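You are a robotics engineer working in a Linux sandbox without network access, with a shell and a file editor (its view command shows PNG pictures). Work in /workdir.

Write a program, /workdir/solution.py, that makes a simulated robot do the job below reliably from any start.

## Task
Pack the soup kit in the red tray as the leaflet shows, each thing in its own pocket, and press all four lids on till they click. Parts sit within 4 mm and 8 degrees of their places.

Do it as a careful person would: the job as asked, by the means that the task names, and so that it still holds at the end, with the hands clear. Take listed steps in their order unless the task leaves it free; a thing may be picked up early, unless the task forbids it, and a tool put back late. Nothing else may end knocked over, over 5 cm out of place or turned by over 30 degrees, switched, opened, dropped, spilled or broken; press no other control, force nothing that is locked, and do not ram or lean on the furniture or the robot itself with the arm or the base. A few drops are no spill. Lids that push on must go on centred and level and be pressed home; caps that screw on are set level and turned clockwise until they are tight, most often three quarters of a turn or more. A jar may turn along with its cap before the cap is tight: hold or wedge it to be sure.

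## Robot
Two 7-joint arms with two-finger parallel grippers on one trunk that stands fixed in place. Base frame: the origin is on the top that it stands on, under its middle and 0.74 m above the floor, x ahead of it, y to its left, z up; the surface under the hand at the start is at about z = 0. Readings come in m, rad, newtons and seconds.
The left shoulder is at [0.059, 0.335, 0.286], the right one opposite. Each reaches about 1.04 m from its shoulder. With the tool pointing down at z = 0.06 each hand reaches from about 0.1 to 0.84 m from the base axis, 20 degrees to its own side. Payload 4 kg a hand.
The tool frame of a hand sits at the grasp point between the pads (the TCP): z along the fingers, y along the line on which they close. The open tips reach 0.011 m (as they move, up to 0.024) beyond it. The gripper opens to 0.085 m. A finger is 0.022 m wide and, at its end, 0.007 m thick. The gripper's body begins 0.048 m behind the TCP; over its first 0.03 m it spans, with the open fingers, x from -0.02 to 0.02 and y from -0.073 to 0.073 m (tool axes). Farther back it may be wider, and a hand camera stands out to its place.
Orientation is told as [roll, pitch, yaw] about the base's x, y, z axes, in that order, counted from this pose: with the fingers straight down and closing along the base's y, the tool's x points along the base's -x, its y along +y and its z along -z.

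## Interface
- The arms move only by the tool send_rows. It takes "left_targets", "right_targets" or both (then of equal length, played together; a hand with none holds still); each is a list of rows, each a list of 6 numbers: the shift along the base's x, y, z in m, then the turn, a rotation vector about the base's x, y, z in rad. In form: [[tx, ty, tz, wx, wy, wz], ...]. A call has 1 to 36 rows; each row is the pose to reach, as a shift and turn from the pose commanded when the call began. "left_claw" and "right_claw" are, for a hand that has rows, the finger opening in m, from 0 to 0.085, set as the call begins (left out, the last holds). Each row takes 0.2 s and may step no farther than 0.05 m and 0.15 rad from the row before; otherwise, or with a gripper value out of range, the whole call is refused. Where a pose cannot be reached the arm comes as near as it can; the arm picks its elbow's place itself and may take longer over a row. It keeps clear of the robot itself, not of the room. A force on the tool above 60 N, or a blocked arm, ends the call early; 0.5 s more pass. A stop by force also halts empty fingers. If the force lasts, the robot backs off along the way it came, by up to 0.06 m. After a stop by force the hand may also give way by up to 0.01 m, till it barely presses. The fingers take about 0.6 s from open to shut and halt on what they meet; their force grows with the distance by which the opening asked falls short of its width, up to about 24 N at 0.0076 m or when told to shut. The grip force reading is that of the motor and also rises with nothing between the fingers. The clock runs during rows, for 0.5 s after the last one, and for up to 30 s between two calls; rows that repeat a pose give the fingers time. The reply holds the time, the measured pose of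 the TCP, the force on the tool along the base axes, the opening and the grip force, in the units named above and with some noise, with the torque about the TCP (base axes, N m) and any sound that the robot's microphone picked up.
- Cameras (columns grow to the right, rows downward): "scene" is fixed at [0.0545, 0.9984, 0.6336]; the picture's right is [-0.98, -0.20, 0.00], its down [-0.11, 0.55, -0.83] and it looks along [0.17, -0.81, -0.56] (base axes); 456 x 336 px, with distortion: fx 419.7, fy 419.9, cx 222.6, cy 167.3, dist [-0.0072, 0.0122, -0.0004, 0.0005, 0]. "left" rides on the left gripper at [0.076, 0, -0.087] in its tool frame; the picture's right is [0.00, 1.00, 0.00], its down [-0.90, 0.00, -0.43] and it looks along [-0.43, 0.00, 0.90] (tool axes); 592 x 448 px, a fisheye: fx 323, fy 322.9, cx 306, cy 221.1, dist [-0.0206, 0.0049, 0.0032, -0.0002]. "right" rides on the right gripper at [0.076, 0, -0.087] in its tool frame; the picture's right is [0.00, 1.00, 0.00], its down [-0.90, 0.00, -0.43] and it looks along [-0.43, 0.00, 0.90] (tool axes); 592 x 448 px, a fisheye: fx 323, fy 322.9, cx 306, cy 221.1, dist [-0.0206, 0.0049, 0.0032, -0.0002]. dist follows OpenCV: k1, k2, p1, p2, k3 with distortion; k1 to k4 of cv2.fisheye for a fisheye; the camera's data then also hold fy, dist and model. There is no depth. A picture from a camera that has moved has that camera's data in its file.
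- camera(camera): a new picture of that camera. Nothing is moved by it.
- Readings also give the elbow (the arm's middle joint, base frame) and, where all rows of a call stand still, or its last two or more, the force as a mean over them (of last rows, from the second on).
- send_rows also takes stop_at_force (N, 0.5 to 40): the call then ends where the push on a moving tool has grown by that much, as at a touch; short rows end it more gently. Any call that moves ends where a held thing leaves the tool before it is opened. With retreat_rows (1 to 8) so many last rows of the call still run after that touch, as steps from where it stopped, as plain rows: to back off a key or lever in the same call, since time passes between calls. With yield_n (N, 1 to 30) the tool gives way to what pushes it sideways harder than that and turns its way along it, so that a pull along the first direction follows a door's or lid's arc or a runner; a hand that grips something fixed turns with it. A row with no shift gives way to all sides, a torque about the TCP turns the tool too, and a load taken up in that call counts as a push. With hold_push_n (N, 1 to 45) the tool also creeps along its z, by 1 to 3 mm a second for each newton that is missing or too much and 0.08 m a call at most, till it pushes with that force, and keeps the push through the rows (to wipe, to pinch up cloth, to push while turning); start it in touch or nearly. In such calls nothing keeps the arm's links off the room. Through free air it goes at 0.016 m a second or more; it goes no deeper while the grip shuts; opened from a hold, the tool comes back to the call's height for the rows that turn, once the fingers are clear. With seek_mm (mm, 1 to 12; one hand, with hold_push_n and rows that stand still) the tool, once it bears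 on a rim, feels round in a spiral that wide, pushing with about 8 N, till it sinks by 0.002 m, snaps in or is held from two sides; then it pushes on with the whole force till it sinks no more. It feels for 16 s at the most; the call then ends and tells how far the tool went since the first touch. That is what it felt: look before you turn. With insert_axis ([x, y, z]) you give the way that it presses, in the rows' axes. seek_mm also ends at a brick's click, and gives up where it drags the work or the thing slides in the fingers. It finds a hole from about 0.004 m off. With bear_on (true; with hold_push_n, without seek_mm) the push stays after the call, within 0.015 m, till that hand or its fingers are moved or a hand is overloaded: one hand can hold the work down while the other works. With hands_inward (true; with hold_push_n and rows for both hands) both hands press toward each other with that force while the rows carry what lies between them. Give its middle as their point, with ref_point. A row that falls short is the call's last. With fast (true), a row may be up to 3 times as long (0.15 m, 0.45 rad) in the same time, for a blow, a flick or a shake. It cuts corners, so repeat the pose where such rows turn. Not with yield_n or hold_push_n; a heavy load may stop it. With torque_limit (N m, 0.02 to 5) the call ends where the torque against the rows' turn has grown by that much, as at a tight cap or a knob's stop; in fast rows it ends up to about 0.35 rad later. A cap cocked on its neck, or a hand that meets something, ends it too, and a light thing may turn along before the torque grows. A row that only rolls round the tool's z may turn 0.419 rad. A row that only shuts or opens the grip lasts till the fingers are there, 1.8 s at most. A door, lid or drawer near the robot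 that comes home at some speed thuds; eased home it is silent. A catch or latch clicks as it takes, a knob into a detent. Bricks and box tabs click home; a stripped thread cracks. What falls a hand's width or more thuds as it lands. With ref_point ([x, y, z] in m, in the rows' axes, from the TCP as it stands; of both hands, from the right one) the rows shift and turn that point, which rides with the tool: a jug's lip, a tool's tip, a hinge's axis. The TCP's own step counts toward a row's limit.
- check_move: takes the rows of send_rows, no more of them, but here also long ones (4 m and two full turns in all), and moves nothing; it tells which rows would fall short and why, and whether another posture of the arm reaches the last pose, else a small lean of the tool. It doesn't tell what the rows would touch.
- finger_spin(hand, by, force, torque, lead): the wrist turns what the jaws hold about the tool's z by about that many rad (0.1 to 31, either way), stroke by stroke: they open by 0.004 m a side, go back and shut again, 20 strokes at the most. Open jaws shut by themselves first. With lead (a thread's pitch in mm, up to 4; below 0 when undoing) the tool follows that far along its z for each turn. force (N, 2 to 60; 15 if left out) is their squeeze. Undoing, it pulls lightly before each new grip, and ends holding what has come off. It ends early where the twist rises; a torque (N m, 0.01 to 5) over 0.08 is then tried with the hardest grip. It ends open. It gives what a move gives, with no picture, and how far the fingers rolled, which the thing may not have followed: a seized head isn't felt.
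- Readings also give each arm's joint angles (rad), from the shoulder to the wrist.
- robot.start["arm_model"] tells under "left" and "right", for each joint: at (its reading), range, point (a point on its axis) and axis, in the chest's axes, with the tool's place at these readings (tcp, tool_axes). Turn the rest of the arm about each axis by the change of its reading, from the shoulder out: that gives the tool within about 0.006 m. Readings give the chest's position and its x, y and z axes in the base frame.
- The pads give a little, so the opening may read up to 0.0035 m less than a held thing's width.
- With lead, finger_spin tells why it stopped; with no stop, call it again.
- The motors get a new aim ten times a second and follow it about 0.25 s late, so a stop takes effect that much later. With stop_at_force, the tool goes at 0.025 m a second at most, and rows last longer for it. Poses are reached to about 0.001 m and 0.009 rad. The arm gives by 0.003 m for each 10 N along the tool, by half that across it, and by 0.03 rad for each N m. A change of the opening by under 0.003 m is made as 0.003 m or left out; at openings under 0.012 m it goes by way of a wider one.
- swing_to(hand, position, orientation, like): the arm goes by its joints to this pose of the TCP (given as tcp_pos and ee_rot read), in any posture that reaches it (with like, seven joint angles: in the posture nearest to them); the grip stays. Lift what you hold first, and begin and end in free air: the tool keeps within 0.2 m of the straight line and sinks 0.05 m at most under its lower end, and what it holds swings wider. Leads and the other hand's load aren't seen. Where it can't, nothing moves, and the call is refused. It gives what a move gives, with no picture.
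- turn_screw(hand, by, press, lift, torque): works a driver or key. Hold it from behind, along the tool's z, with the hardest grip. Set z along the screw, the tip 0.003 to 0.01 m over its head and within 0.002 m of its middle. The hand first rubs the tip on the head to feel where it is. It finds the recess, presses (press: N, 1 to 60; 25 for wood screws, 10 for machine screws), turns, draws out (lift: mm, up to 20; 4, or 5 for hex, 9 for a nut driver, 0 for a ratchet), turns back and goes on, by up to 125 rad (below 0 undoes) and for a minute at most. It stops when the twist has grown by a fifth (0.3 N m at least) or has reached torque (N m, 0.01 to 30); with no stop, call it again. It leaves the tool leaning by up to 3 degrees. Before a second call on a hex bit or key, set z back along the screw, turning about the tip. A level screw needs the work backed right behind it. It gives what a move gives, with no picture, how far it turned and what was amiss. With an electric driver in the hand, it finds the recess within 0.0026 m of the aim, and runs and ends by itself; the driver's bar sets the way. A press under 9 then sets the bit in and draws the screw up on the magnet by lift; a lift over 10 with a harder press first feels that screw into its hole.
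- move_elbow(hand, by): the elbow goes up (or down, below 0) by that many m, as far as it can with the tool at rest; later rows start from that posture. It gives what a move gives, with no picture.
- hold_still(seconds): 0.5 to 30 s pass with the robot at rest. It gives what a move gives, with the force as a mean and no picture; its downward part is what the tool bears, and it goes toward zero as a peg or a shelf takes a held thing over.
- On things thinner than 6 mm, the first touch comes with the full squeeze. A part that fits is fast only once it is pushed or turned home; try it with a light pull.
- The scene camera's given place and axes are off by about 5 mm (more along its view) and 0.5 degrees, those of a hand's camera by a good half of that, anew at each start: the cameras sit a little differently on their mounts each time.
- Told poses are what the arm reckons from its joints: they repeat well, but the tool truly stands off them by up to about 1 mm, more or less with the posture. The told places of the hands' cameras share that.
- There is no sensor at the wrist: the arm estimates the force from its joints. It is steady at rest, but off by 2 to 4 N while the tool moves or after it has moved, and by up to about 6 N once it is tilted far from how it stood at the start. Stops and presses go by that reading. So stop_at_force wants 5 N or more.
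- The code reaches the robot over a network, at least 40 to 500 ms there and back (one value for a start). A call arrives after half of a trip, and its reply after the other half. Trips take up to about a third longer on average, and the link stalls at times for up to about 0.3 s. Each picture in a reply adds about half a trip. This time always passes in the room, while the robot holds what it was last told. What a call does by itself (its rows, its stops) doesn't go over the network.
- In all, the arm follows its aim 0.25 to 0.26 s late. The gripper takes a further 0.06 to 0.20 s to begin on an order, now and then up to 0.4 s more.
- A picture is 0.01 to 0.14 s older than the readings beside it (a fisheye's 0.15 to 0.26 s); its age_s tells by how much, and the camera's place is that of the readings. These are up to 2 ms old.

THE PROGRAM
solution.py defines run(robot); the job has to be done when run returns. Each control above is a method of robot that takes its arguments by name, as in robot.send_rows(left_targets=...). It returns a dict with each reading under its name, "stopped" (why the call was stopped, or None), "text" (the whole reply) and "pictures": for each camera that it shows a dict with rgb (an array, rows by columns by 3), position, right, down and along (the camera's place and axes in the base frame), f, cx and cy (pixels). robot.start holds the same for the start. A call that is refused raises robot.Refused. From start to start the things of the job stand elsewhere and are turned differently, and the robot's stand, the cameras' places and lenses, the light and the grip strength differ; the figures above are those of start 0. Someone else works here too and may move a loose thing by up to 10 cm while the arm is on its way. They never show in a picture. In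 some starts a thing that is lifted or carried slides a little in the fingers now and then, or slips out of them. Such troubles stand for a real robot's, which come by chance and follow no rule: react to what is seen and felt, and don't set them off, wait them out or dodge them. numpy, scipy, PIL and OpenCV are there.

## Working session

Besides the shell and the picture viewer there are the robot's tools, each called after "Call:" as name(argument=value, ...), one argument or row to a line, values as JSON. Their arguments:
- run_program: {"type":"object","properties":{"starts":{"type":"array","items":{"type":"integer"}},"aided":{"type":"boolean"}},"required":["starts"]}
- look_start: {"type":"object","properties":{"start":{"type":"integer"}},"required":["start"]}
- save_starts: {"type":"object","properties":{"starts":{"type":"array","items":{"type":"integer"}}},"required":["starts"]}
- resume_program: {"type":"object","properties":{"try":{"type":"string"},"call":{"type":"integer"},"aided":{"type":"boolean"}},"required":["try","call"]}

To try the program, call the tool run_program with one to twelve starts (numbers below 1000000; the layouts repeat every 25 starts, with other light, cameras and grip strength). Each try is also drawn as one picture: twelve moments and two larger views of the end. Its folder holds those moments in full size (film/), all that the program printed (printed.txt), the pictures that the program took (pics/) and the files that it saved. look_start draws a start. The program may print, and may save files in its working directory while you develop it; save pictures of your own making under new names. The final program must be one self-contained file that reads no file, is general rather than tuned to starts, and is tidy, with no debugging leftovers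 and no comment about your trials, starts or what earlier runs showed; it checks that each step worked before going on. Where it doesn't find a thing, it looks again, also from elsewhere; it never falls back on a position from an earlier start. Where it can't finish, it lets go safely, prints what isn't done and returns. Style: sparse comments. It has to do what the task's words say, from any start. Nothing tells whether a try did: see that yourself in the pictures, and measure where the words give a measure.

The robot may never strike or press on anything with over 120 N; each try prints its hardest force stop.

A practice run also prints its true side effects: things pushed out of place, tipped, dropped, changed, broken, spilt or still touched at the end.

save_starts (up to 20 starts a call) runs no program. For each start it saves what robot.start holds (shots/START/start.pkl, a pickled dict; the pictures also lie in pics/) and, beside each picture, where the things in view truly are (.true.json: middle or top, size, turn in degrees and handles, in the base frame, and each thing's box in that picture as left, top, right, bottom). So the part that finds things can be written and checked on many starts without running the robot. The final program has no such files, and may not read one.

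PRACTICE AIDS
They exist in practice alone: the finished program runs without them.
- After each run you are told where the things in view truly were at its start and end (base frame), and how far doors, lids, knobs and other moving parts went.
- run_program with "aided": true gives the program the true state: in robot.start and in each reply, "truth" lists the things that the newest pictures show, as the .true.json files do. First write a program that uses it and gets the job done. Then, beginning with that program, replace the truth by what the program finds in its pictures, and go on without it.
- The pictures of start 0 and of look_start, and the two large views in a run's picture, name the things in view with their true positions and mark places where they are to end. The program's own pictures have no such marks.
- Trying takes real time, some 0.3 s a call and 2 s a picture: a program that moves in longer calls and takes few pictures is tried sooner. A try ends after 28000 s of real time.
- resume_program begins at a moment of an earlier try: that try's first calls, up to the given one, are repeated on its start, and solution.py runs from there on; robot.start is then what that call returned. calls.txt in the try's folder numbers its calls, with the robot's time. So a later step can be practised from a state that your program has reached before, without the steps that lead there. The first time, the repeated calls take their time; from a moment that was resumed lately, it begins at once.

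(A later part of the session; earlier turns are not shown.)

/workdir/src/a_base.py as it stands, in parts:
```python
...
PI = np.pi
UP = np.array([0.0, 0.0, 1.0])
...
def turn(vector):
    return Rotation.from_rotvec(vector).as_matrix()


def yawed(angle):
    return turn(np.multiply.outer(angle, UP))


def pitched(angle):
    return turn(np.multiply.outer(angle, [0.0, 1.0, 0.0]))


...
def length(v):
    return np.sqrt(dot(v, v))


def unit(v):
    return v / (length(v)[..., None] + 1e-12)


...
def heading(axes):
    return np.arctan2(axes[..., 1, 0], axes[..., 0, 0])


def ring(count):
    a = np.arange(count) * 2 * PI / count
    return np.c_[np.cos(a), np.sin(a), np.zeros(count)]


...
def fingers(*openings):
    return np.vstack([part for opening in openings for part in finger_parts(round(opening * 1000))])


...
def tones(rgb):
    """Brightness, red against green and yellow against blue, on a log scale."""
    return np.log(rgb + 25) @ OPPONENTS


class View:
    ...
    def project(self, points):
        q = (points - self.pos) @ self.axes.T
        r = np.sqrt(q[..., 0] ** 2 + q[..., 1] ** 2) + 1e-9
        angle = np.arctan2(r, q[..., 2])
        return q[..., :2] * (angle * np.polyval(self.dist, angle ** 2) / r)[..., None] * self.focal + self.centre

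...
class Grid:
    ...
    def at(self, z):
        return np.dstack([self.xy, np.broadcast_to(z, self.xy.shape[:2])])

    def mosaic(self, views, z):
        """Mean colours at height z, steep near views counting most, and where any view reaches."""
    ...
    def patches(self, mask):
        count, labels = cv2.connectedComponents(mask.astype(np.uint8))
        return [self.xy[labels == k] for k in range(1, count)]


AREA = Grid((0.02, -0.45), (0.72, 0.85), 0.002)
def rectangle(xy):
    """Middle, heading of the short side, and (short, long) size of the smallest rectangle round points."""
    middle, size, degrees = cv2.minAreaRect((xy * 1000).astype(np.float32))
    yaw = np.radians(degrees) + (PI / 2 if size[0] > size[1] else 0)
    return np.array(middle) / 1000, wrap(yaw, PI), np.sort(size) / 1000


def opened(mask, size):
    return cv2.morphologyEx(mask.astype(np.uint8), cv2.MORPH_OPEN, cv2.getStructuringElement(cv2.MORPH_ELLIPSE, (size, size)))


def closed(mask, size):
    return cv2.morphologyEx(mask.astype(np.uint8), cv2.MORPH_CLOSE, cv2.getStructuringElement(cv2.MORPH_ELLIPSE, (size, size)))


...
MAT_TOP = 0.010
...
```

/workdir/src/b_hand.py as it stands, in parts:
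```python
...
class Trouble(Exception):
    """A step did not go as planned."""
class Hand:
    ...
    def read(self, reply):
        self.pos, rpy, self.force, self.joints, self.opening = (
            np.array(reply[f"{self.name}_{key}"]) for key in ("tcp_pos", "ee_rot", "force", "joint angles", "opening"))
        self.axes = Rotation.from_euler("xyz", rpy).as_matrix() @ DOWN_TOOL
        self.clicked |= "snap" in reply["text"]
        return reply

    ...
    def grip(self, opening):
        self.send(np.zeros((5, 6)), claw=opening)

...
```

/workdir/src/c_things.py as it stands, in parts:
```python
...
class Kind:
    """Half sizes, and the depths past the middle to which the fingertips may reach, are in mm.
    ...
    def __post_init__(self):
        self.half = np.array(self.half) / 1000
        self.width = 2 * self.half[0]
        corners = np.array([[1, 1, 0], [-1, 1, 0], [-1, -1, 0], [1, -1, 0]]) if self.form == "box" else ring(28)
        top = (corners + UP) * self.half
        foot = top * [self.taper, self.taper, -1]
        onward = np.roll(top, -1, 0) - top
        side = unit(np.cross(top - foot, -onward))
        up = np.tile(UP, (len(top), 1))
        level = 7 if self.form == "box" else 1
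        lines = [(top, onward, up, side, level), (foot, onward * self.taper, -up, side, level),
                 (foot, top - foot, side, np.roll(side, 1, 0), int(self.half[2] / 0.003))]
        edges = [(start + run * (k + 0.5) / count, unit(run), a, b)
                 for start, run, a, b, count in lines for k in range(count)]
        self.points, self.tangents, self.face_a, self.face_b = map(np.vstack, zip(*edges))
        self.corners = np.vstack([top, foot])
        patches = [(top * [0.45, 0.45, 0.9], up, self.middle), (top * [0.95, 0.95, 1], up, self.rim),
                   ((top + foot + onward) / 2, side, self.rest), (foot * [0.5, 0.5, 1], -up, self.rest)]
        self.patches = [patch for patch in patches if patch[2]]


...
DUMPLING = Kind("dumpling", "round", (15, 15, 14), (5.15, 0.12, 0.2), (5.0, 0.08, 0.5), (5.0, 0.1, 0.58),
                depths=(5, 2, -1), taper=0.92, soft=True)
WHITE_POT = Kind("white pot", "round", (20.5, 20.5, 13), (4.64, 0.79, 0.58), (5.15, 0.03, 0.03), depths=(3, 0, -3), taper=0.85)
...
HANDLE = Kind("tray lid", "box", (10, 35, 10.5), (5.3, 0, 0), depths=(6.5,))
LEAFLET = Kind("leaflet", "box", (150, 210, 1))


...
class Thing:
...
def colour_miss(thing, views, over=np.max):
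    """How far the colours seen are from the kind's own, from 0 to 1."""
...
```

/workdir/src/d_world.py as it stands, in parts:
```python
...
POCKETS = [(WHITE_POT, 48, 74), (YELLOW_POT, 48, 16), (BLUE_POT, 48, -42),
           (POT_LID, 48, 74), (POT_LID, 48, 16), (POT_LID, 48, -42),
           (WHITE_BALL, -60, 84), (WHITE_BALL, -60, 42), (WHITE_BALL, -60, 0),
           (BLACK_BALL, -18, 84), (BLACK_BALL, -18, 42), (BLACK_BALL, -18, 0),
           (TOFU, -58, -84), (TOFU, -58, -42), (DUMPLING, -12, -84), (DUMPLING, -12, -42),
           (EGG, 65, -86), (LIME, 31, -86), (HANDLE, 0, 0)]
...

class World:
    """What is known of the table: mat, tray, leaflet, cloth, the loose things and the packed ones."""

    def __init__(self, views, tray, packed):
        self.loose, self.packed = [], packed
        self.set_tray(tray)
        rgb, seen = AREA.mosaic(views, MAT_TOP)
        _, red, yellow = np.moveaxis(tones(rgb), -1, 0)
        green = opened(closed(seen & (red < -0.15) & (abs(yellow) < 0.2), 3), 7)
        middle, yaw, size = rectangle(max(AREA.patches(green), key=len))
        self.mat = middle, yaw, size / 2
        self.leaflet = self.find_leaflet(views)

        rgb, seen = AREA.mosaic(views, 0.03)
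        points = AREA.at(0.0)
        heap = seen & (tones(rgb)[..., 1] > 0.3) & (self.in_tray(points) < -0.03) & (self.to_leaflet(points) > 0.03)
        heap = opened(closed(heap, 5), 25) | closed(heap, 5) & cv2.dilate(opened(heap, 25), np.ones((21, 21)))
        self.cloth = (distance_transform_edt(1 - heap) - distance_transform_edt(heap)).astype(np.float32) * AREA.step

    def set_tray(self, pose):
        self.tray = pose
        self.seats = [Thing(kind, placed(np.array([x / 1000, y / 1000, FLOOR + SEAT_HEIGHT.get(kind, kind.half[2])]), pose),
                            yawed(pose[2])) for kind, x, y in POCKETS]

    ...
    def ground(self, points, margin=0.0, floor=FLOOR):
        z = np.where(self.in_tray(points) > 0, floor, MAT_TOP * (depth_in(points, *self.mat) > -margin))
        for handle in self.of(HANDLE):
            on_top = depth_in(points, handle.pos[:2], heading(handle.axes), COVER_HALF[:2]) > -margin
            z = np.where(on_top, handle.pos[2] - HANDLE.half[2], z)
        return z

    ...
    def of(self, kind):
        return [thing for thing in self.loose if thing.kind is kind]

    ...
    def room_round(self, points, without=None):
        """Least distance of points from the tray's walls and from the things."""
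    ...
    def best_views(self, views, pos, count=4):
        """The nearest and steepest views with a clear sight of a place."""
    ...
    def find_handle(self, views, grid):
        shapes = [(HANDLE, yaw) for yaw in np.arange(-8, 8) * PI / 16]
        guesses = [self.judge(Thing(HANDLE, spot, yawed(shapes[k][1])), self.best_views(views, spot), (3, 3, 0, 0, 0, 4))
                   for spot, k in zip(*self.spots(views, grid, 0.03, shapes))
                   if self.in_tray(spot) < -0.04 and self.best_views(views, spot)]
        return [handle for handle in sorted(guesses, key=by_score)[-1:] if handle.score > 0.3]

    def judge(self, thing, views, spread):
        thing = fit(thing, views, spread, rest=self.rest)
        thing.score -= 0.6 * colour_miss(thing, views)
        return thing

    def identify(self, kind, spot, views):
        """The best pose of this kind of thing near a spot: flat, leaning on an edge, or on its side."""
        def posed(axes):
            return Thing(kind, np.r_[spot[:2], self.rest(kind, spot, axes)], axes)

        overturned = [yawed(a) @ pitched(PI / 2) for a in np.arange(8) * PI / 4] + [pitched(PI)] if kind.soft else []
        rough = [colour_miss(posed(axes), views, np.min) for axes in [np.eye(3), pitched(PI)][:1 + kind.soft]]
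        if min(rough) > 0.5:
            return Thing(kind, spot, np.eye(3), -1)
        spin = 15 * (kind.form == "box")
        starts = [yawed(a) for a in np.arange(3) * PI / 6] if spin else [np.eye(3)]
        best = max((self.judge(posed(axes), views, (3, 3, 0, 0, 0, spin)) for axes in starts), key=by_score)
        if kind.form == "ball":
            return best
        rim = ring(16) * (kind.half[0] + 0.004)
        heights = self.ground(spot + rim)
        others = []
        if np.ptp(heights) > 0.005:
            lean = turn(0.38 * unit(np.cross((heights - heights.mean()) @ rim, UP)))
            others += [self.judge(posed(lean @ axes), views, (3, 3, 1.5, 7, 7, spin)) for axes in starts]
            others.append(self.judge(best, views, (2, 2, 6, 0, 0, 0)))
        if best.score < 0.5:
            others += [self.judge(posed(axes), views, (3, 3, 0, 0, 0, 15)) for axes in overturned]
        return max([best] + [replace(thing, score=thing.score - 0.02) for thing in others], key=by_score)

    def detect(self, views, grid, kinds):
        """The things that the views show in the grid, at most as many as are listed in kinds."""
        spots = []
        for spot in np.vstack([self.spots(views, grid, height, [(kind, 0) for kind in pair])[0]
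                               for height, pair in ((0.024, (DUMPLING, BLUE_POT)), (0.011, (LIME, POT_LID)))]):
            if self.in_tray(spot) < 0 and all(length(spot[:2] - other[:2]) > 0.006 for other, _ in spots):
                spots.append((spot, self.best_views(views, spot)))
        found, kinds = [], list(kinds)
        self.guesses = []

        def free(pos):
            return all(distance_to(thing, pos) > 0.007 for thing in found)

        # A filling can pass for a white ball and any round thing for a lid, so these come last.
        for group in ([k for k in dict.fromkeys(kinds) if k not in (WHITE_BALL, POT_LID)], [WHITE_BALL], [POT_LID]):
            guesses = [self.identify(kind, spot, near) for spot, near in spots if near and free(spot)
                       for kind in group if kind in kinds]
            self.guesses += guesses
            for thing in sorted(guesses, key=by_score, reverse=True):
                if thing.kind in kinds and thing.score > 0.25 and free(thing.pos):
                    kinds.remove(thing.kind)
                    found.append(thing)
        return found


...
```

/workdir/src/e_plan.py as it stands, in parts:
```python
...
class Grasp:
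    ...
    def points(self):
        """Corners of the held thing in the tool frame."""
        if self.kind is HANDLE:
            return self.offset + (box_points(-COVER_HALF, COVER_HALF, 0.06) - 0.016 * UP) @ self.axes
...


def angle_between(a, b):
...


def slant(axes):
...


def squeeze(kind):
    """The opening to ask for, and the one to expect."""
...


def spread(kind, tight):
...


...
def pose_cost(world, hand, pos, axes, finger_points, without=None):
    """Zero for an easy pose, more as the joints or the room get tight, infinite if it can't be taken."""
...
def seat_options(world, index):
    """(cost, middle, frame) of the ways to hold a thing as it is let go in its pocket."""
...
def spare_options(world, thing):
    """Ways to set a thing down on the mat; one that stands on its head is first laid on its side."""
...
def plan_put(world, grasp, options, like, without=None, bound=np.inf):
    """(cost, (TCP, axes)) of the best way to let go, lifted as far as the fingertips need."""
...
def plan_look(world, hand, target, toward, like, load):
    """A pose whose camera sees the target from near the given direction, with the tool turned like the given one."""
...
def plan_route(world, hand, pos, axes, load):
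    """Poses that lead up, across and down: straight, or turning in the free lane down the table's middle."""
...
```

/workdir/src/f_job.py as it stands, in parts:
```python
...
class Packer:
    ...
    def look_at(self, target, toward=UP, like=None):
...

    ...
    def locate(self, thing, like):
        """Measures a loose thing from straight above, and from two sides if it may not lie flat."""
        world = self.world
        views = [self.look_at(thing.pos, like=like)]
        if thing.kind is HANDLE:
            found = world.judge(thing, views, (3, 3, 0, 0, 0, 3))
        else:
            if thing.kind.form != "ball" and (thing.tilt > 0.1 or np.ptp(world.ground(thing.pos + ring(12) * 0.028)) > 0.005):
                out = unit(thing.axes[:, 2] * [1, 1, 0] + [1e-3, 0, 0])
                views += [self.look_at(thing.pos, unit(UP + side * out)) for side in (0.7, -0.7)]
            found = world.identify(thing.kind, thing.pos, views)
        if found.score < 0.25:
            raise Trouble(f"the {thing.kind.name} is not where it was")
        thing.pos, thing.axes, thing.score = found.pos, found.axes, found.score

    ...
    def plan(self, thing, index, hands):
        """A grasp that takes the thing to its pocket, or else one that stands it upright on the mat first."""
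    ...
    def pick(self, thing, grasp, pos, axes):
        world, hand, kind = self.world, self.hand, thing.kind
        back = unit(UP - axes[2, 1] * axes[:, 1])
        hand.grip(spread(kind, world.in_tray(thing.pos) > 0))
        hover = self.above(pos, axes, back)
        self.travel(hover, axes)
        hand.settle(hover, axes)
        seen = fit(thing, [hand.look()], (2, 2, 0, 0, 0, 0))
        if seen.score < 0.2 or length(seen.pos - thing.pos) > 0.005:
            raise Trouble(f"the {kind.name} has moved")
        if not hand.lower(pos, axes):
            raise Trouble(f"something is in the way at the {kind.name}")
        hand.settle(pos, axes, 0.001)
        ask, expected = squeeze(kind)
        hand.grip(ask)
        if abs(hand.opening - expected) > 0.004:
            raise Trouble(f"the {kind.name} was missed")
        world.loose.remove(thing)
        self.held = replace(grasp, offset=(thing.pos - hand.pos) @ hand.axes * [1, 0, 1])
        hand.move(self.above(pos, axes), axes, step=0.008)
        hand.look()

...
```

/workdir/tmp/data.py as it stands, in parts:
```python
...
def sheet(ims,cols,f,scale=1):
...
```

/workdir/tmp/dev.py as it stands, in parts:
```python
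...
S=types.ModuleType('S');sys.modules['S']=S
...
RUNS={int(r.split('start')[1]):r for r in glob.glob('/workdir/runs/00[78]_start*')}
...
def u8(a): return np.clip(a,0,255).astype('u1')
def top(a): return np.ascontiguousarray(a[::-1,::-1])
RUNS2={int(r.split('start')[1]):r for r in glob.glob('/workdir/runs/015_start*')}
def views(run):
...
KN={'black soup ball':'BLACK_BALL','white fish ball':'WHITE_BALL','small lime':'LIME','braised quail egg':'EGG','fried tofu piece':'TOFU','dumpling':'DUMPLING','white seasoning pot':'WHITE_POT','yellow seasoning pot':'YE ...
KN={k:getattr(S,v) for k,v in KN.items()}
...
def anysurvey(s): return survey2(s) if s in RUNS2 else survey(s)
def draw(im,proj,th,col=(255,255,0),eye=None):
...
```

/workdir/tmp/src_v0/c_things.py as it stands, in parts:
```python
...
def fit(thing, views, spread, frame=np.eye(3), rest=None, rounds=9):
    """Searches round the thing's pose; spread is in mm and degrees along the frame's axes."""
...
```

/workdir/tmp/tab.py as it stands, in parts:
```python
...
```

```bash
cd /workdir && cat > tmp/a.py <<'EOF'
from dev import *
ims=[]
for s in (18,21):
    V,H,t0,T=anysurvey(s)
    W=S.World(V,T[0],set());print(W.mat,T)
    rgb,seen=S.AREA.mosaic(V,S.MAT_TOP)
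    _,red,yellow=np.moveaxis(S.tones(rgb),-1,0)
    green=S.opened(S.closed(seen&(red<-0.15)&(abs(yellow)<0.2),3),7)
    ims+= [top(u8(rgb)),top(u8(rgb*(0.3+0.7*green[...,None])))]
sheet(ims,2,'tmp/v.png',1)
EOF
python3 tmp/a.py
```

```text
(array([0.28, 0.05]), np.float64(-0.012344950075007688), array([0.09, 0.35])) [array([ 0.38,  0.07, -0.  ]), array([0.38, 0.07, 0.  ])]
(array([0.35, 0.16]), np.float64(0.0), array([0.16, 0.36])) [array([ 0.38,  0.17, -0.  ]), array([0.38, 0.17, 0.  ])]
```

View /workdir/tmp/v.png

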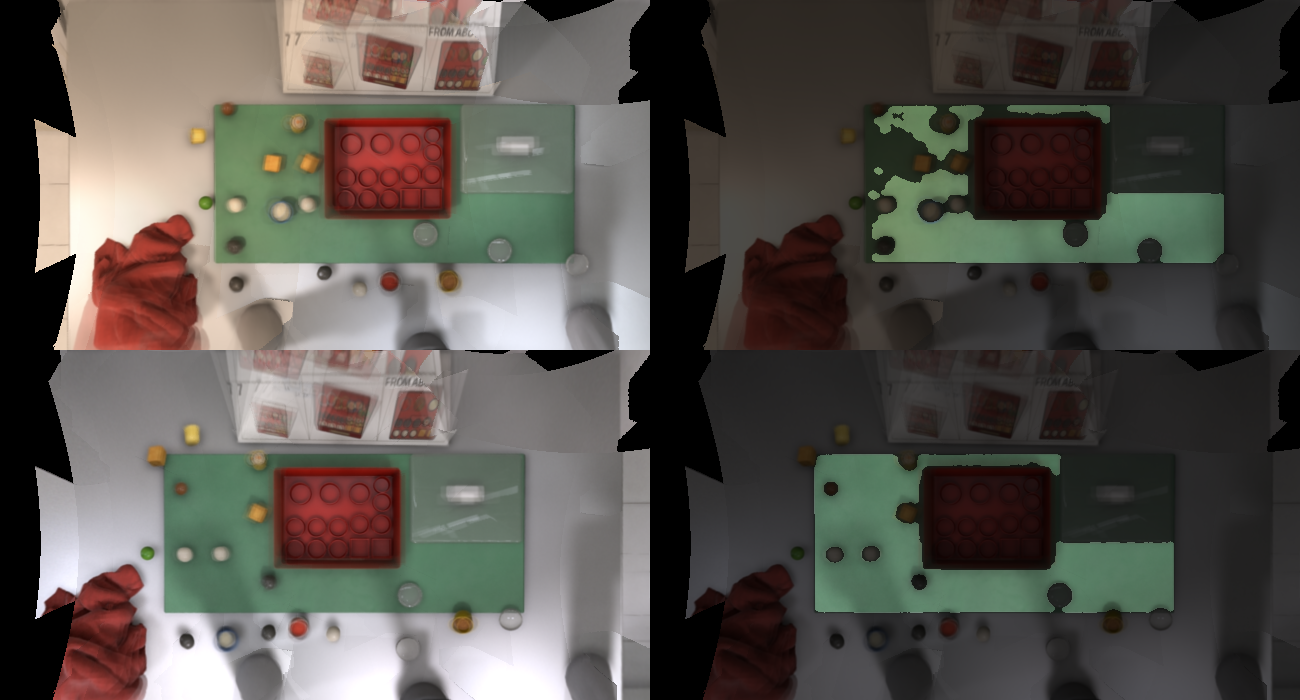

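```bash
cd /workdir && python3 - <<'EOF'
p='/workdir/src/d_world.py';s=open(p).read()
s=s.replace('''        green = opened(closed(seen & (red < -0.15) & (abs(yellow) < 0.2), 3), 7)
''','''        green = opened(closed(seen & (red < -0.1) & (yellow > -0.2), 3), 19)
''')
open(p,'w').write(s)
EOF
cat > tmp/a.py <<'EOF'
from dev import *
ims=[]
for s in list(RUNS)+list(RUNS2):
    V,H,t0,T=anysurvey(s)
    rgb,seen=S.AREA.mosaic(V,S.MAT_TOP)
    _,red,yellow=np.moveaxis(S.tones(rgb),-1,0)
    out=[]
    for th in (-0.06,-0.1,-0.14):
        green=S.opened(S.closed(seen&(red<th)&(yellow>-0.2),3),19)
        m,yaw,size=S.rectangle(max(S.AREA.patches(green),key=len))
        out.append(np.r_[(m-T[0][:2])*1000,yaw*1000,size*1000].round())
        if th==-0.1: ims.append(top(u8(rgb*(0.3+0.7*green[...,None]))))
    print(s,*out)
sheet(ims,4,'tmp/v.png',.6)
EOF
python3 tmp/a.py
```

```text
10 [-30. -11.   0. 318. 722.] [-31. -11.   0. 316. 718.] [-33. -11.  -9. 314. 721.]
17 [  -30.  -235. -1571.   274.   318.] [-30. 176.   0. 318. 344.] [-30. 177.   0. 314. 342.]
8 [-30. -11.   0. 318. 720.] [-31. -12.   0. 316. 718.] [-31. -11.   0. 316. 716.]
21 [-31. -12.   0. 318. 720.] [-30. -12.   0. 316. 720.] [-30. -11.   0. 316. 718.]
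5 [ -31. -176.    0.  318.  390.] [ -33. -176.    0.  310.  390.] [  -30.   200. -1571.   294.   316.]
18 [-31. -12.   0. 318. 718.] [-32. -12.  -4. 314. 718.] [-31. 137.   0. 314. 416.]
0 [-30. -12.   0. 318. 720.] [-30. -11.  -5. 317. 719.] [-30. 184.   0. 314. 324.]
2 [ -30. -190.    0.  318.  364.] [-30. 179.   0. 318. 338.] [-30. 179.   0. 314. 334.]
22 [-32. -11.   4. 323. 720.] [-32. -12.   0. 320. 718.] [-31. -11.   0. 318. 716.]
9 [-31. -12.   0. 320. 722.] [-32. -11.   0. 318. 720.] [-31. -11.   0. 316. 716.]
27 [ -30. -195.    0.  318.  352.] [-31. 181.   0. 316. 328.] [-31. 182.   0. 316. 326.]
47 [-32. -11.   4. 323. 721.] [-32. -11.   0. 320. 718.] [-31. -11.   0. 318. 718.]
44 [-30. -12.   0. 318. 720.] [-30. -11.   0. 318. 718.] [-31. 183.   0. 316. 330.]
49 [ -30. -195.    0.  318.  352.] [ -30. -195.    0.  318.  352.] [-29. 186.   0. 316. 330.]
33 [ -29. -174.    0.  318.  392.] [ -30. -177.    0.  316.  386.] [  -29.   195. -1571.   306.   318.]
38 [-30.  -9.   0. 320. 724.] [-30.  -8.   0. 316. 722.] [-30.  -9.   0. 316. 720.]
```

View /workdir/tmp/v.png

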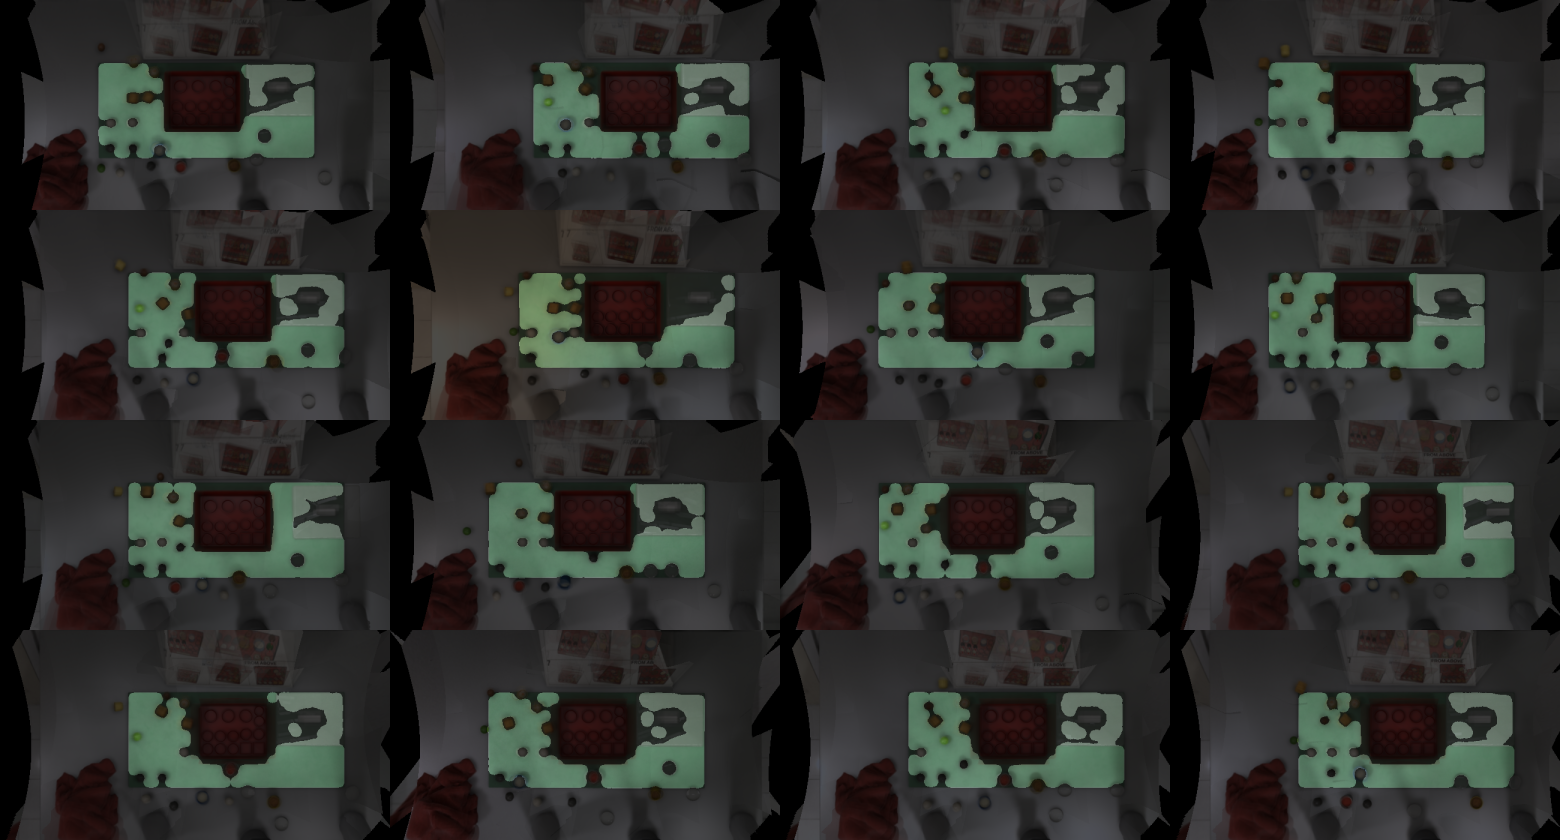

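```bash
cd /workdir && python3 - <<'EOF'
p='/workdir/src/d_world.py';s=open(p).read()
s=s.replace('''        green = opened(closed(seen & (red < -0.1) & (yellow > -0.2), 3), 19)
        middle, yaw, size = rectangle(max(AREA.patches(green), key=len))
''','''        green = opened(closed(seen & (red < -0.13) & (yellow > -0.2), 3), 19)
        middle, yaw, size = rectangle(np.vstack([xy for xy in AREA.patches(green) if len(xy) > 2000]))
''')
s=s.replace("        self.guesses = []\n","").replace("            self.guesses += guesses\n","")
open(p,'w').write(s)
EOF
cat > tmp/mkworlds.py <<'EOF'
from dev import *
import pickle,time
for s in map(int,sys.argv[1:]):
    V,H,t0,T=anysurvey(s)
    W=S.World(V,T[0],set())
    W.loose=W.find_handle(V,S.AREA)
    W.loose+=W.detect(V,S.AREA,[p[0] for p in S.POCKETS[:-1]])
    bad=[]
    for t in truth(s%25):
        c=[f for f in W.loose if f.kind is KN[t['name']]];f=min(c,key=lambda f:np.linalg.norm(f.pos-t['centre'])) if c else None
        if not f or np.linalg.norm(f.pos-t['centre'])>.0035 or (f.kind.form!='ball' and abs(np.degrees(f.tilt)-t['tilt'])>5): bad.append((t['name'],t['centre'],t['tilt'],f and ((f.pos-t['centre'])*1000,round(np.degrees(f.tilt)),round(f.score,2))))
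    print(s,len(W.loose),(W.mat[0]-T[0][:2])*1000,W.mat[2]*1000,round(min(t.score for t in W.loose),2),bad,flush=True)
    d=dict(tray=W.tray,mat=W.mat,cloth=W.cloth,leaf=(W.leaflet.pos,W.leaflet.axes),loose=[(t.kind.name,t.pos,t.axes) for t in W.loose])
    pickle.dump(d,open(f'tmp/world{s}.pkl','wb'))
EOF
export OMP_NUM_THREADS=1 OPENBLAS_NUM_THREADS=1; python3 tmp/mkworlds.py 0 2 5 8 9 10 17 18 > tmp/w1.log 2>&1 & python3 tmp/mkworlds.py 21 22 27 33 38 44 47 49 > tmp/w2.log 2>&1; wait; cat tmp/w1.log tmp/w2.log
```

```text
0 19 [-31.03 -12.13] [157.3  358.39] 0.51 [('fried tofu piece', [0.524, 0.426, 0.018], 22, (array([ 0.86,  0.56, -3.42]), 18, np.float64(0.51)))]
2 19 [-29.21 -12.08] [158. 358.] 0.49 [('yellow seasoning pot', [0.179, 0.098, 0.018], 24, (array([-2.01,  0.27, -0.33]), 19, np.float64(0.49)))]
5 19 [-29.6  -11.87] [158. 359.] 0.46 []
8 19 [-30.62 -11.01] [158. 358.] 0.43 []
9 19 [-30.94 -12.22] [158. 359.] 0.59 [('pot lid', [0.216, -0.019, 0.015], 0, (array([ 1.96, -0.86,  0.72]), 8, np.float64(0.59)))]
10 19 [-33.14 -11.46] [157.07 360.35] 0.48 []
17 19 [-30.35 -11.05] [157. 359.] 0.39 []
18 19 [-30.65 -12.2 ] [157. 357.] 0.4 []
21 19 [-30.38 -11.14] [158. 359.] 0.48 [('fried tofu piece', [0.503, 0.534, 0.017], 26, (array([ 2.55,  2.26, -5.  ]), 0, np.float64(0.48))), ('dumpling', [0.545, 0.464, 0.014], 88, (array([-0.25,  1.11,  0.  ]), 180, np.float64(0.53)))]
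22 19 [-31.17 -11.27] [159. 358.] 0.44 []
27 19 [-30.82 -12.89] [158. 358.] 0.52 []
33 19 [-33.18 -10.76] [157.64 361.1 ] 0.49 []
38 19 [-29.72  -9.48] [158. 360.] 0.4 []
44 19 [-30.77 -10.62] [158. 359.] 0.32 [('dumpling', [0.462, 0.455, 0.014], 88, (array([-0.12, -0.6 ,  0.  ]), 180, np.float64(0.34)))]
47 19 [-31.06 -10.54] [159. 359.] 0.39 []
49 18 [-95.29   6.18] [142.71 383.16] 0.55 [('small lime', [0.387, 0.533, 0.013], 0, (array([-0.3 ,  0.12, 10.  ]), 0, np.float64(0.56))), ('yellow seasoning pot', [0.179, -0.036, 0.018], 24, None)]
```

```bash
cd /workdir && cat > tmp/a.py <<'EOF'
from dev import *
V,H,t0,T=anysurvey(49)
rgb,seen=S.AREA.mosaic(V,S.MAT_TOP)
_,red,yellow=np.moveaxis(S.tones(rgb),-1,0)
green=S.opened(S.closed(seen&(red<-0.13)&(yellow>-0.2),3),19)
print([(len(p),p.mean(0)) for p in S.AREA.patches(green)])
ims=[top(u8(rgb*(0.3+0.7*green[...,None])))]
def crop(v,p,r=0.035,n=200):
    uv=v.project(p);k=r/S.length(v.pos-p)*323
    M=np.array([[2*k/n,0,uv[0]-k],[0,2*k/n,uv[1]-k]])
    return u8(cv2.warpAffine(v.rgb,M,(n,n),flags=cv2.WARP_INVERSE_MAP|cv2.INTER_CUBIC)),lambda q:(v.project(q)-uv+k)*n/2/k
rows=[]
for s,p in ((44,[.462,.455,.014]),(21,[.545,.464,.014]),(21,[.503,.534,.017]),(0,[.524,.426,.018])):
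    V,H,t0,T=anysurvey(s);W=S.World(V,T[0],set());p=np.array(p)
    vs=W.best_views(V,p);kind=S.DUMPLING if p[2]<.015 else S.TOFU
    if kind is S.DUMPLING:
        c=[W.judge(S.Thing(kind,p,S.yawed(a)@S.pitched(np.pi/2)),vs,(3,3,0,0,0,15)) for a in np.arange(8)*np.pi/4]
        print([(round(t.score,2),round(S.colour_miss(t,vs),2),round(np.degrees(np.arctan2(t.axes[1,2],t.axes[0,2])))) for t in c]);t=max(c,key=S.by_score)
    else: t=W.identify(kind,p,vs);print(t.pos,t.tilt,t.score)
    r=[]
    for v in vs:
        im,pr=crop(v,p);draw(im,pr,t,(0,0,255),v.pos);r.append(im)
    rows.append(np.hstack(r+[np.zeros((200,200,3),'u1')]*(4-len(r))))
a=np.vstack(rows);b=np.zeros((800,650,3),'u1');b[:350]=ims[0][:350,:650]
cv2.imwrite('tmp/v.png',np.hstack([a,b])[...,::-1])
EOF
python3 tmp/a.py
```

```text
[(9910, array([ 0.26, -0.05])), (14918, array([0.33, 0.39])), (618, array([0.49, 0.32]))]
[(np.float64(0.15), np.float64(0.42), 3), (np.float64(0.3), np.float64(0.15), 9), (np.float64(0.32), np.float64(0.47), 96), (np.float64(0.32), np.float64(0.47), 97), (np.float64(0.04), np.float64(0.58), -173), (np.float64(0.3), np.float64(0.47), -84), (np.float64(0.3), np.float64(0.47), -83), (np.float64(0.3), np.float64(0.47), -83)]
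[(np.float64(0.49), np.float64(0.07), 1), (np.float64(0.45), np.float64(0.07), 94), (np.float64(0.45), np.float64(0.07), 95), (np.float64(0.45), np.float64(0.07), 95), (np.float64(0.22), np.float64(0.49), -180), (np.float64(0.48), np.float64(0.07), -85), (np.float64(0.48), np.float64(0.07), -85), (np.float64(0.48), np.float64(0.07), -85)]
[0.51 0.54 0.01] 0.0 0.4810132570816141
[0.52 0.43 0.02] 0.4799593319203367 0.47144069696516616
```

View /workdir/tmp/v.png

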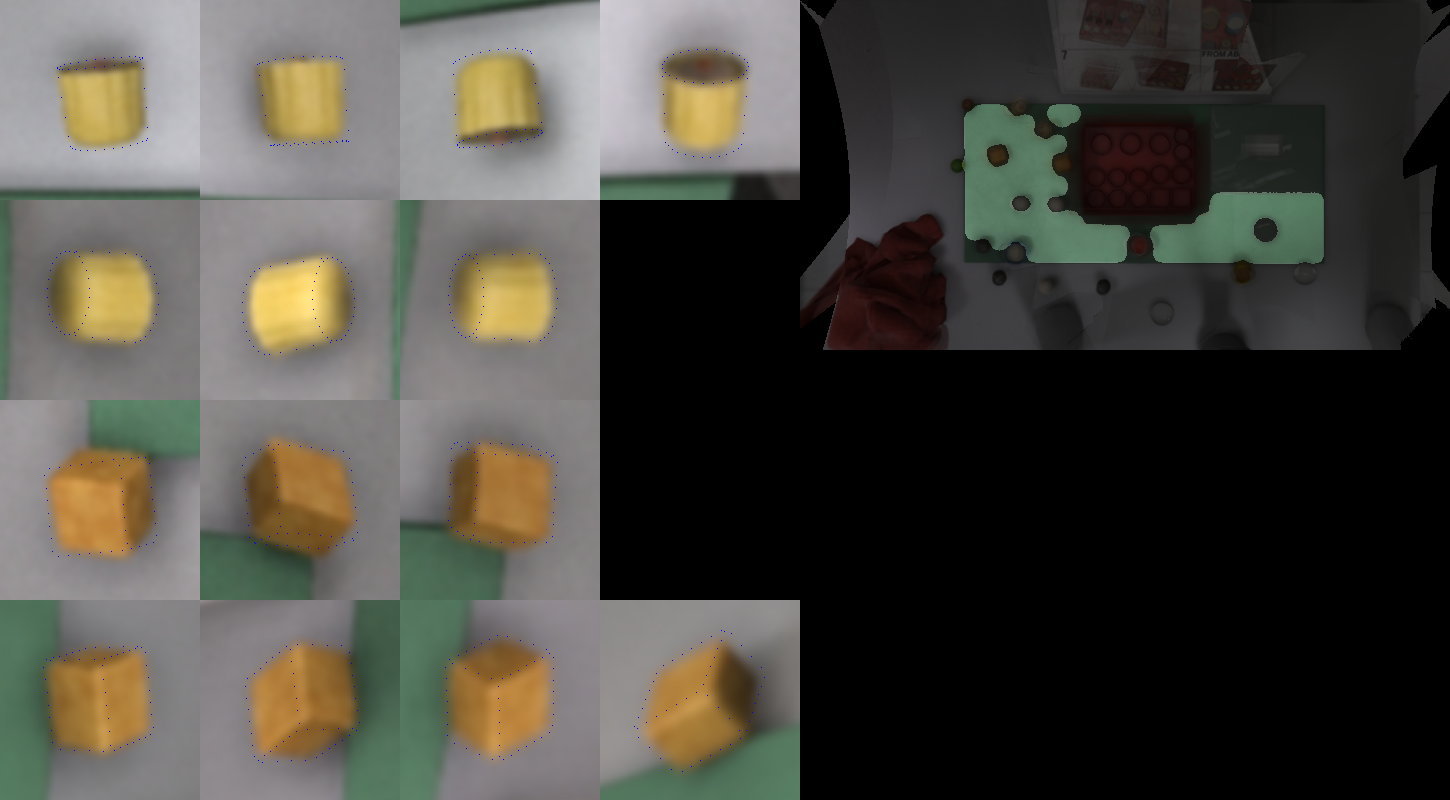

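```bash
cd /workdir && cat > tmp/a.py <<'EOF'
from dev import *
import itertools
cases=[]
for s in (5,8,18,21,22,33,44,47):
    V,H,t0,T=anysurvey(s);W=S.World(V,T[0],set())
    for t in truth(s%25):
        if t['name']=='dumpling':
            p=np.array(t['centre']);cases.append((s,W,W.best_views(V,p),p,t['tilt']))
print([(c[0],c[4]) for c in cases])
D=S.DUMPLING
init={}
for i,(s,W,vs,p,tilt) in enumerate(cases):
    if tilt>45:
        c=[S.fit(S.Thing(D,p,S.yawed(a)@S.pitched(np.pi/2)),vs,(1,1,0,0,0,15)) for a in np.arange(8)*np.pi/4]
        init[i]=max(c,key=lambda t:t.score-.6*S.colour_miss(t,vs)).axes
    else: init[i]=np.eye(3)
for r,h,tp in [(15,14,.92),(15,14,.85),(15,13,.92),(15,13,.85),(15,13.5,.88),(14.5,13,.92),(15.5,13,.85),(15,12.5,.92),(15,13,.8)]:
    K=S.Kind('d','round',(r,r,h),taper=tp)
    sc=[S.fit(S.Thing(K,p,init[i]),vs,(1.5,1.5,1,0,0,4*(tilt>45))) for i,(s,W,vs,p,tilt) in enumerate(cases)]
    ly=np.array([c[4]>45 for c in cases]);a=np.array([t.score for t in sc]);e=np.array([(t.pos-c[3])@t.axes for t,c in zip(sc,cases)])*1000
    print(r,h,tp,'lying',a[ly].mean().round(3),e[ly].mean(0),'up',a[~ly].mean().round(3),e[~ly].mean(0))
EOF
python3 tmp/a.py
```

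```text
[(5, 0), (5, 88), (8, 0), (8, 88), (18, 0), (18, 88), (21, 0), (21, 88), (22, 0), (22, 88), (33, 0), (33, 88), (44, 0), (44, 88), (47, 0), (47, 88)]
15 14 0.92 lying 0.575 [0.31 0.11 0.09] up 0.754 [ 0.4   0.08 -0.3 ]
15 14 0.85 lying 0.59 [ 0.26  0.25 -0.1 ] up 0.754 [ 0.2   0.01 -0.57]
15 13 0.92 lying 0.591 [0.17 0.02 0.12] up 0.765 [ 0.39  0.13 -0.06]
15 13 0.85 lying 0.602 [ 0.27  0.23 -0.03] up 0.761 [ 0.2   0.05 -0.35]
15 13.5 0.88 lying 0.595 [ 0.27  0.15 -0.07] up 0.761 [ 0.29  0.08 -0.34]
14.5 13 0.92 lying 0.601 [ 0.14  0.09 -0.05] up 0.755 [0.26 0.21 0.27]
15.5 13 0.85 lying 0.59 [0.28 0.15 0.1 ] up 0.771 [ 0.25  0.11 -0.5 ]
15 12.5 0.92 lying 0.589 [0.11 0.05 0.23] up 0.769 [0.39 0.13 0.05]
15 13 0.8 lying 0.607 [ 0.27  0.25 -0.03] up 0.751 [ 0.07  0.03 -0.62]
```

```bash
cd /workdir && python3 - <<'EOF'
p='/workdir/src/c_things.py';s=open(p).read()
s=s.replace("depths=(5, 2, -1), taper=0.92","depths=(5, 2, -1), taper=0.86")
s=s.replace('LEAFLET = Kind("leaflet", "box", (150, 210, 1))','LEAFLET = Kind("leaflet", "box", (150, 210, 1))\nMAT = Kind("mat", "box", (158, 358.5, 0.1))')
s=s.replace("level = 7 if self.form == \"box\" else 1","level = 1 if self.form != \"box\" else 7 if self.width < 0.1 else 30")
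open(p,'w').write(s)
p='/workdir/src/d_world.py';s=open(p).read()
old=s[s.index("        rgb, seen = AREA.mosaic(views, MAT_TOP)"):s.index("        self.leaflet = self.find_leaflet")]
s=s.replace(old,"        self.mat = find_mat(views)\n")
s=s.replace('''class World:''','''def find_mat(views):
    """Middle, heading and half size of the green mat."""
    rgb, seen = AREA.mosaic(views, MAT_TOP)
    _, red, yellow = np.moveaxis(tones(rgb), -1, 0)
    green = AREA.at(MAT_TOP)[opened(closed(seen & (red < -0.12) & (yellow > -0.2), 3), 19) > 0][::7]
    if len(green) < 500:
        raise Trouble("the mat is not in sight")
    frames = yawed(np.radians(np.arange(-90, 90, 0.5)))
    low, high = np.percentile(green @ frames, [0.2, 99.8], axis=1)
    k = abs((high - low) / 2 - MAT.half).sum(1).argmin()
    mat = fit(Thing(MAT, frames[k] @ (low[k] + high[k]) / 2, frames[k]), views[::2], (3, 3, 0, 0, 0, 0.5))
    return mat.pos[:2], heading(mat.axes), MAT.half[:2]


class World:''')
old=s[s.index("        overturned = ["):s.index("    def detect")]
new='''        rough = [colour_miss(posed(axes), views, np.min) for axes in [np.eye(3), pitched(PI)][:1 + kind.soft]]
        if min(rough) > 0.5:
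            return Thing(kind, spot, np.eye(3), -1)
        spin = 12 * (kind.form == "box")
        starts = yawed(np.arange(4) * PI / 8) if spin else [np.eye(3)]
        best = max((self.judge(posed(axes), views, (3, 3, 0, 0, 0, spin)) for axes in starts), key=by_score)
        if kind.form == "ball":
            return best
        rim = ring(24) * (length(kind.corners[0, :2]) + 0.004)
        heights = self.ground(best.pos + rim)
        others = []
        if np.ptp(heights) > 0.005:
            lean = turn(0.4 * unit(np.cross((heights - heights.mean()) @ rim, UP)))
            others += [self.judge(posed(lean @ axes), views, (3, 3, 2.5, 7, 7, spin)) for axes in starts]
            others.append(self.judge(best, views, (2, 2, 6, 0, 0, 0)))
        if kind.soft and best.score < 0.5:
            others += [self.judge(posed(yawed(a) @ pitched(PI / 2)), views, (3, 3, 0, 0, 0, 15)) for a in np.arange(8) * PI / 4]
            others.append(self.judge(posed(pitched(PI) @ best.axes), views, (3, 3, 0, 0, 0, spin)))
        return max([best] + [replace(thing, score=thing.score - 0.02 - 0.08 * (thing.tilt > 3)) for thing in others], key=by_score)

'''
s=s.replace(old,new)
open(p,'w').write(s)
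p='/workdir/src/f_job.py';s=open(p).read()
s=s.replace('''                views += [self.look_at(thing.pos, unit(UP + side * out)) for side in (0.7, -0.7)]
''','''                sides = ring(4 if thing.tilt > 0.8 else 2) @ yawed(np.arctan2(out[1], out[0])).T
                views += [self.look_at(thing.pos, unit(UP + 0.75 * side)) for side in sides]
''').replace('''                out = unit(thing.axes[:, 2] * [1, 1, 0] + [1e-3, 0, 0])
''','''                out = thing.axes[:, 2]
''').replace("and from two sides if","and from the sides if")
s=s.replace('''        ask, expected = squeeze(kind)
        hand.grip(ask)
''','''        ask, expected = squeeze(kind)
        if kind.soft:
            hand.grip(kind.width + 0.002)
            if hand.opening > kind.width + 0.003:
                raise Trouble(f"the {kind.name} lies askew in the fingers")
        hand.grip(ask)
''')
open(p,'w').write(s)
EOF
export OMP_NUM_THREADS=1 OPENBLAS_NUM_THREADS=1; python3 tmp/mkworlds.py 0 2 5 8 9 10 17 18 > tmp/w1.log 2>&1 & python3 tmp/mkworlds.py 21 22 27 33 38 44 47 49 > tmp/w2.log 2>&1; wait; cat tmp/w1.log tmp/w2.log
cat > tmp/plan.py <<'EOF'
from dev import *
import pickle,time
class Rob:
    start={'text':''}
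    for n,p in (('left',[.33,.54,.3]),('right',[.4,-.4,.3])):
        start.update({f'{n}_tcp_pos':p,f'{n}_ee_rot':[0,0,-np.pi/2 if n=='left' else np.pi],f'{n}_force':[0,0,0],f'{n}_joint angles':[0]*7,f'{n}_opening':.05})
KINDS={k.name:k for k in vars(S).values() if isinstance(k,S.Kind)}
def load(s):
    d=pickle.load(open(f'tmp/world{s}.pkl','rb'));P=S.Packer(Rob);W=S.World.__new__(S.World)
    W.mat,W.cloth,W.packed=d['mat'],d['cloth'],P.packed;W.set_tray(d['tray']);W.leaflet=S.Thing(S.LEAFLET,*d['leaf'])
    W.loose=[S.Thing(KINDS[n],p,a) for n,p,a in d['loose']];P.world=W;return P,W
deg=lambda a:int(round(np.degrees(a)))
if __name__=='__main__':
  verbose=sys.argv[1]=='v'
  for s in map(int,sys.argv[2:]):
    P,W=load(s);print('start',s)
    for i in range(19):
        kind=S.POCKETS[i][0];th=min(W.of(kind),key=lambda t:S.length(t.pos[:2]-W.tray[:2]))
        for k in range(3):
            t0=time.time()
            try: g,pick,direct=P.plan(th,i,[P.hand,P.left if P.hand is P.right else P.right])
            except S.Trouble as e: print('  FAIL',i,e,th.pos,deg(th.tilt));W.loose.remove(th);break
            P.hand=h=g.hand
            pc=S.pose_cost(W,h,*pick,S.fingers(S.spread(kind,False)),th)
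            lp=S.plan_look(W,h,th.pos,S.UP,pick[1],S.NOTHING);cam=lp[0]+lp[1]@S.CAMERA_AT
            W.loose.remove(th)
            c,put=S.plan_put(W,g,S.seat_options(W,i) if direct else S.spare_options(W,th),pick[1])
            mid=put[0]+put[1]@g.offset
            gap=W.room_round(put[0]+S.fingers(S.squeeze(kind)[1],S.spread(kind,True))@put[1].T)
            h.pos,h.axes=pick[0]+S.UP*.05,pick[1];r=S.plan_route(W,h,put[0]+S.UP*.04,put[1],g.points());h.pos,h.axes=put[0]+S.UP*.04,put[1]
            if verbose or pc>1.5 or time.time()-t0>8 or not direct or S.slant(pick[1])>.1: print('  %2d %-10s'%(i,kind.name),(th.pos[:2]*1000).round(),'tilt',deg(th.tilt),h.name[0],'slant',deg(S.slant(pick[1])),'pc %.1f'%pc,'look',deg(np.arccos(S.unit(cam-th.pos)[2])),deg(S.angle_between(lp[1],pick[1])),'off',(g.offset*1000).round()[::2],'|','put' if direct else 'STAGE',((mid-(W.seats[i].pos if direct else 0))*1000).round(1),'yaw',deg(S.heading(put[1]@S.DOWN_TOOL)),'slant',deg(S.slant(put[1])),'c %.1f gap %.1f'%(c,gap*1000),'legs',len(r),'t %.1f'%(time.time()-t0))
            if direct: break
            th=S.Thing(kind,mid-S.UP*.001,put[1]@g.axes.T);W.loose.append(th)
        P.packed.add(i)
EOF
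python3 tmp/plan.py v 0
```

```text
0 19 [-29.99 -11.35] [158.  358.5] 0.5 [('fried tofu piece', [0.524, 0.426, 0.018], 22, (array([ 1.21,  0.42, -4.23]), 18, np.float64(0.51)))]
2 19 [-29.78 -11.56] [158.  358.5] 0.48 [('yellow seasoning pot', [0.179, 0.098, 0.018], 24, (array([-2.02,  0.24, -0.36]), 19, np.float64(0.48)))]
5 19 [-30.04 -11.65] [158.  358.5] 0.46 []
8 19 [-30.18 -12.27] [158.  358.5] 0.44 []
9 19 [-30.31 -11.05] [158.  358.5] 0.59 [('pot lid', [0.216, -0.019, 0.015], 0, (array([ 2.22, -0.74,  0.8 ]), 8, np.float64(0.59)))]
10 19 [-30.36 -11.74] [158.  358.5] 0.48 []
17 19 [-29.24 -11.71] [158.  358.5] 0.39 []
18 19 [-29.99 -12.06] [158.  358.5] 0.4 []
21 19 [-29.97 -11.68] [158.  358.5] 0.48 [('fried tofu piece', [0.503, 0.534, 0.017], 26, (array([ 2.53,  2.26, -5.  ]), 0, np.float64(0.48)))]
22 19 [-29.92 -11.83] [158.  358.5] 0.43 []
27 19 [-32.22 -12.49] [158.  358.5] 0.52 []
33 19 [-29.99 -10.34] [158.  358.5] 0.49 []
38 19 [-30.34 -10.56] [158.  358.5] 0.4 []
44 19 [-29.69 -10.66] [158.  358.5] 0.32 []
47 19 [-29.55 -10.71] [158.  358.5] 0.39 []
49 19 [-29.62 -10.9 ] [158.  358.5] 0.55 []
start 0
   0 white pot  [156. 226.] tilt 0 r slant 0 pc 0.0 look 0 30 off [ 0. 20.] | put [0. 0. 1.] yaw 135 slant 0 c 1.0 gap 2.9 legs 3 t 0.3
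   1 yellow pot [151. -18.] tilt 0 r slant 0 pc 0.9 look 0 30 off [ 0. 20.] | put [0. 0. 1.] yaw 135 slant 0 c 0.8 gap 3.8 legs 3 t 0.5
   2 blue pot   [251. 191.] tilt 0 r slant 0 pc 0.8 look 0 0 off [ 0. 20.] | put [0. 0. 1.] yaw 135 slant 0 c 0.8 gap 3.8 legs 3 t 0.4
   3 pot lid    [189.  97.] tilt 26 r slant 14 pc 0.0 look 0 14 off [ 0. 19.] | STAGE [240.  120.   16.2] yaw 180 slant 12 c 0.6 gap 24.1 legs 3 t 0.2
   3 pot lid    [240. 120.] tilt 0 r slant 0 pc 0.0 look 0 0 off [ 3. 19.] | put [0. 0. 0.] yaw -135 slant 0 c 1.3 gap 2.5 legs 3 t 0.4
   4 pot lid    [281. -41.] tilt 0 r slant 0 pc 0.5 look 0 0 off [ 0. 19.] | put [0. 0. 0.] yaw -135 slant 0 c 1.4 gap 2.2 legs 3 t 0.6
   5 pot lid    [ 225. -146.] tilt 0 l slant 0 pc 0.0 look 0 0 off [ 0. 19.] | put [0. 0. 0.] yaw -135 slant 0 c 1.5 gap 2.2 legs 3 t 0.5
   6 white ball [310. 335.] tilt 0 r slant 15 pc 0.0 look 0 15 off [-6. 15.] | put [0.  0.  5.2] yaw 135 slant 0 c 3.3 gap 1.4 legs 3 t 4.0
   7 white ball [312. 408.] tilt 0 r slant 15 pc 0.0 look 0 21 off [-3. 15.] | put [0.  0.  5.2] yaw 150 slant 0 c 1.9 gap 4.6 legs 3 t 1.3
   8 white ball [310. 480.] tilt 0 r slant 30 pc 0.0 look 6 13 off [-3. 15.] | put [0.  0.  5.2] yaw 150 slant 0 c 1.9 gap 4.6 legs 3 t 2.7
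   9 black ball [143. 319.] tilt 0 r slant 30 pc 1.5 look 6 153 off [ 0. 17.] | put [0.  0.  3.2] yaw 120 slant 0 c 1.8 gap 2.5 legs 3 t 3.8
  10 black ball [159. 374.] tilt 0 r slant 15 pc 1.3 look 0 180 off [ 0. 15.] | put [0.  0.  5.2] yaw 135 slant 0 c 1.7 gap 7.0 legs 3 t 2.3
  11 black ball [154. 451.] tilt 0 r slant 15 pc 0.0 look 6 166 off [ 0. 15.] | put [0.  0.  5.2] yaw 135 slant 0 c 1.7 gap 7.0 legs 3 t 1.2
  12 tofu       [390. 331.] tilt 0 l slant 0 pc 1.3 look 0 0 off [ 0. 28.] | put [3.8 0.  5.1] yaw -90 slant 18 c 2.8 gap 2.5 legs 3 t 0.7
  13 tofu       [525. 426.] tilt 18 l slant 20 pc 0.2 look 0 35 off [ 0. 22.] | STAGE [360. 340.  23.] yaw -120 slant 12 c 1.1 gap 25.2 legs 3 t 0.5
  13 tofu       [360. 340.] tilt 0 l slant 0 pc 1.6 look 0 30 off [ 0. 28.] | put [3.8 0.  5.1] yaw -90 slant 18 c 2.9 gap 2.5 legs 3 t 0.5
  14 dumpling   [451. 321.] tilt 0 l slant 0 pc 0.8 look 0 0 off [-3. 19.] | put [0. 0. 1.] yaw -120 slant 0 c 1.7 gap 1.9 legs 3 t 1.0
  15 dumpling   [396. 421.] tilt 0 l slant 0 pc 1.2 look 0 0 off [ 0. 19.] | put [0. 0. 1.] yaw -135 slant 0 c 1.0 gap 4.2 legs 3 t 0.4
  16 egg        [469. 498.] tilt 0 l slant 0 pc 0.0 look 0 0 off [ 6. 15.] | put [-2.1  2.1  6.5] yaw 135 slant 0 c 7.9 gap -0.4 legs 3 t 4.0
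  17 lime       [321. 546.] tilt 0 l slant 15 pc 0.5 look 0 47 off [ 0. 15.] | put [-1.1  1.1  5.2] yaw 120 slant 0 c 7.8 gap -1.1 legs 3 t 4.4
  18 tray lid   [419. -82.] tilt 0 l slant 0 pc 0.8 look 0 0 off [ 0. 18.] | put [0. 0. 0.] yaw -180 slant 0 c 0.8 gap 17.9 legs 3 t 0.1
```

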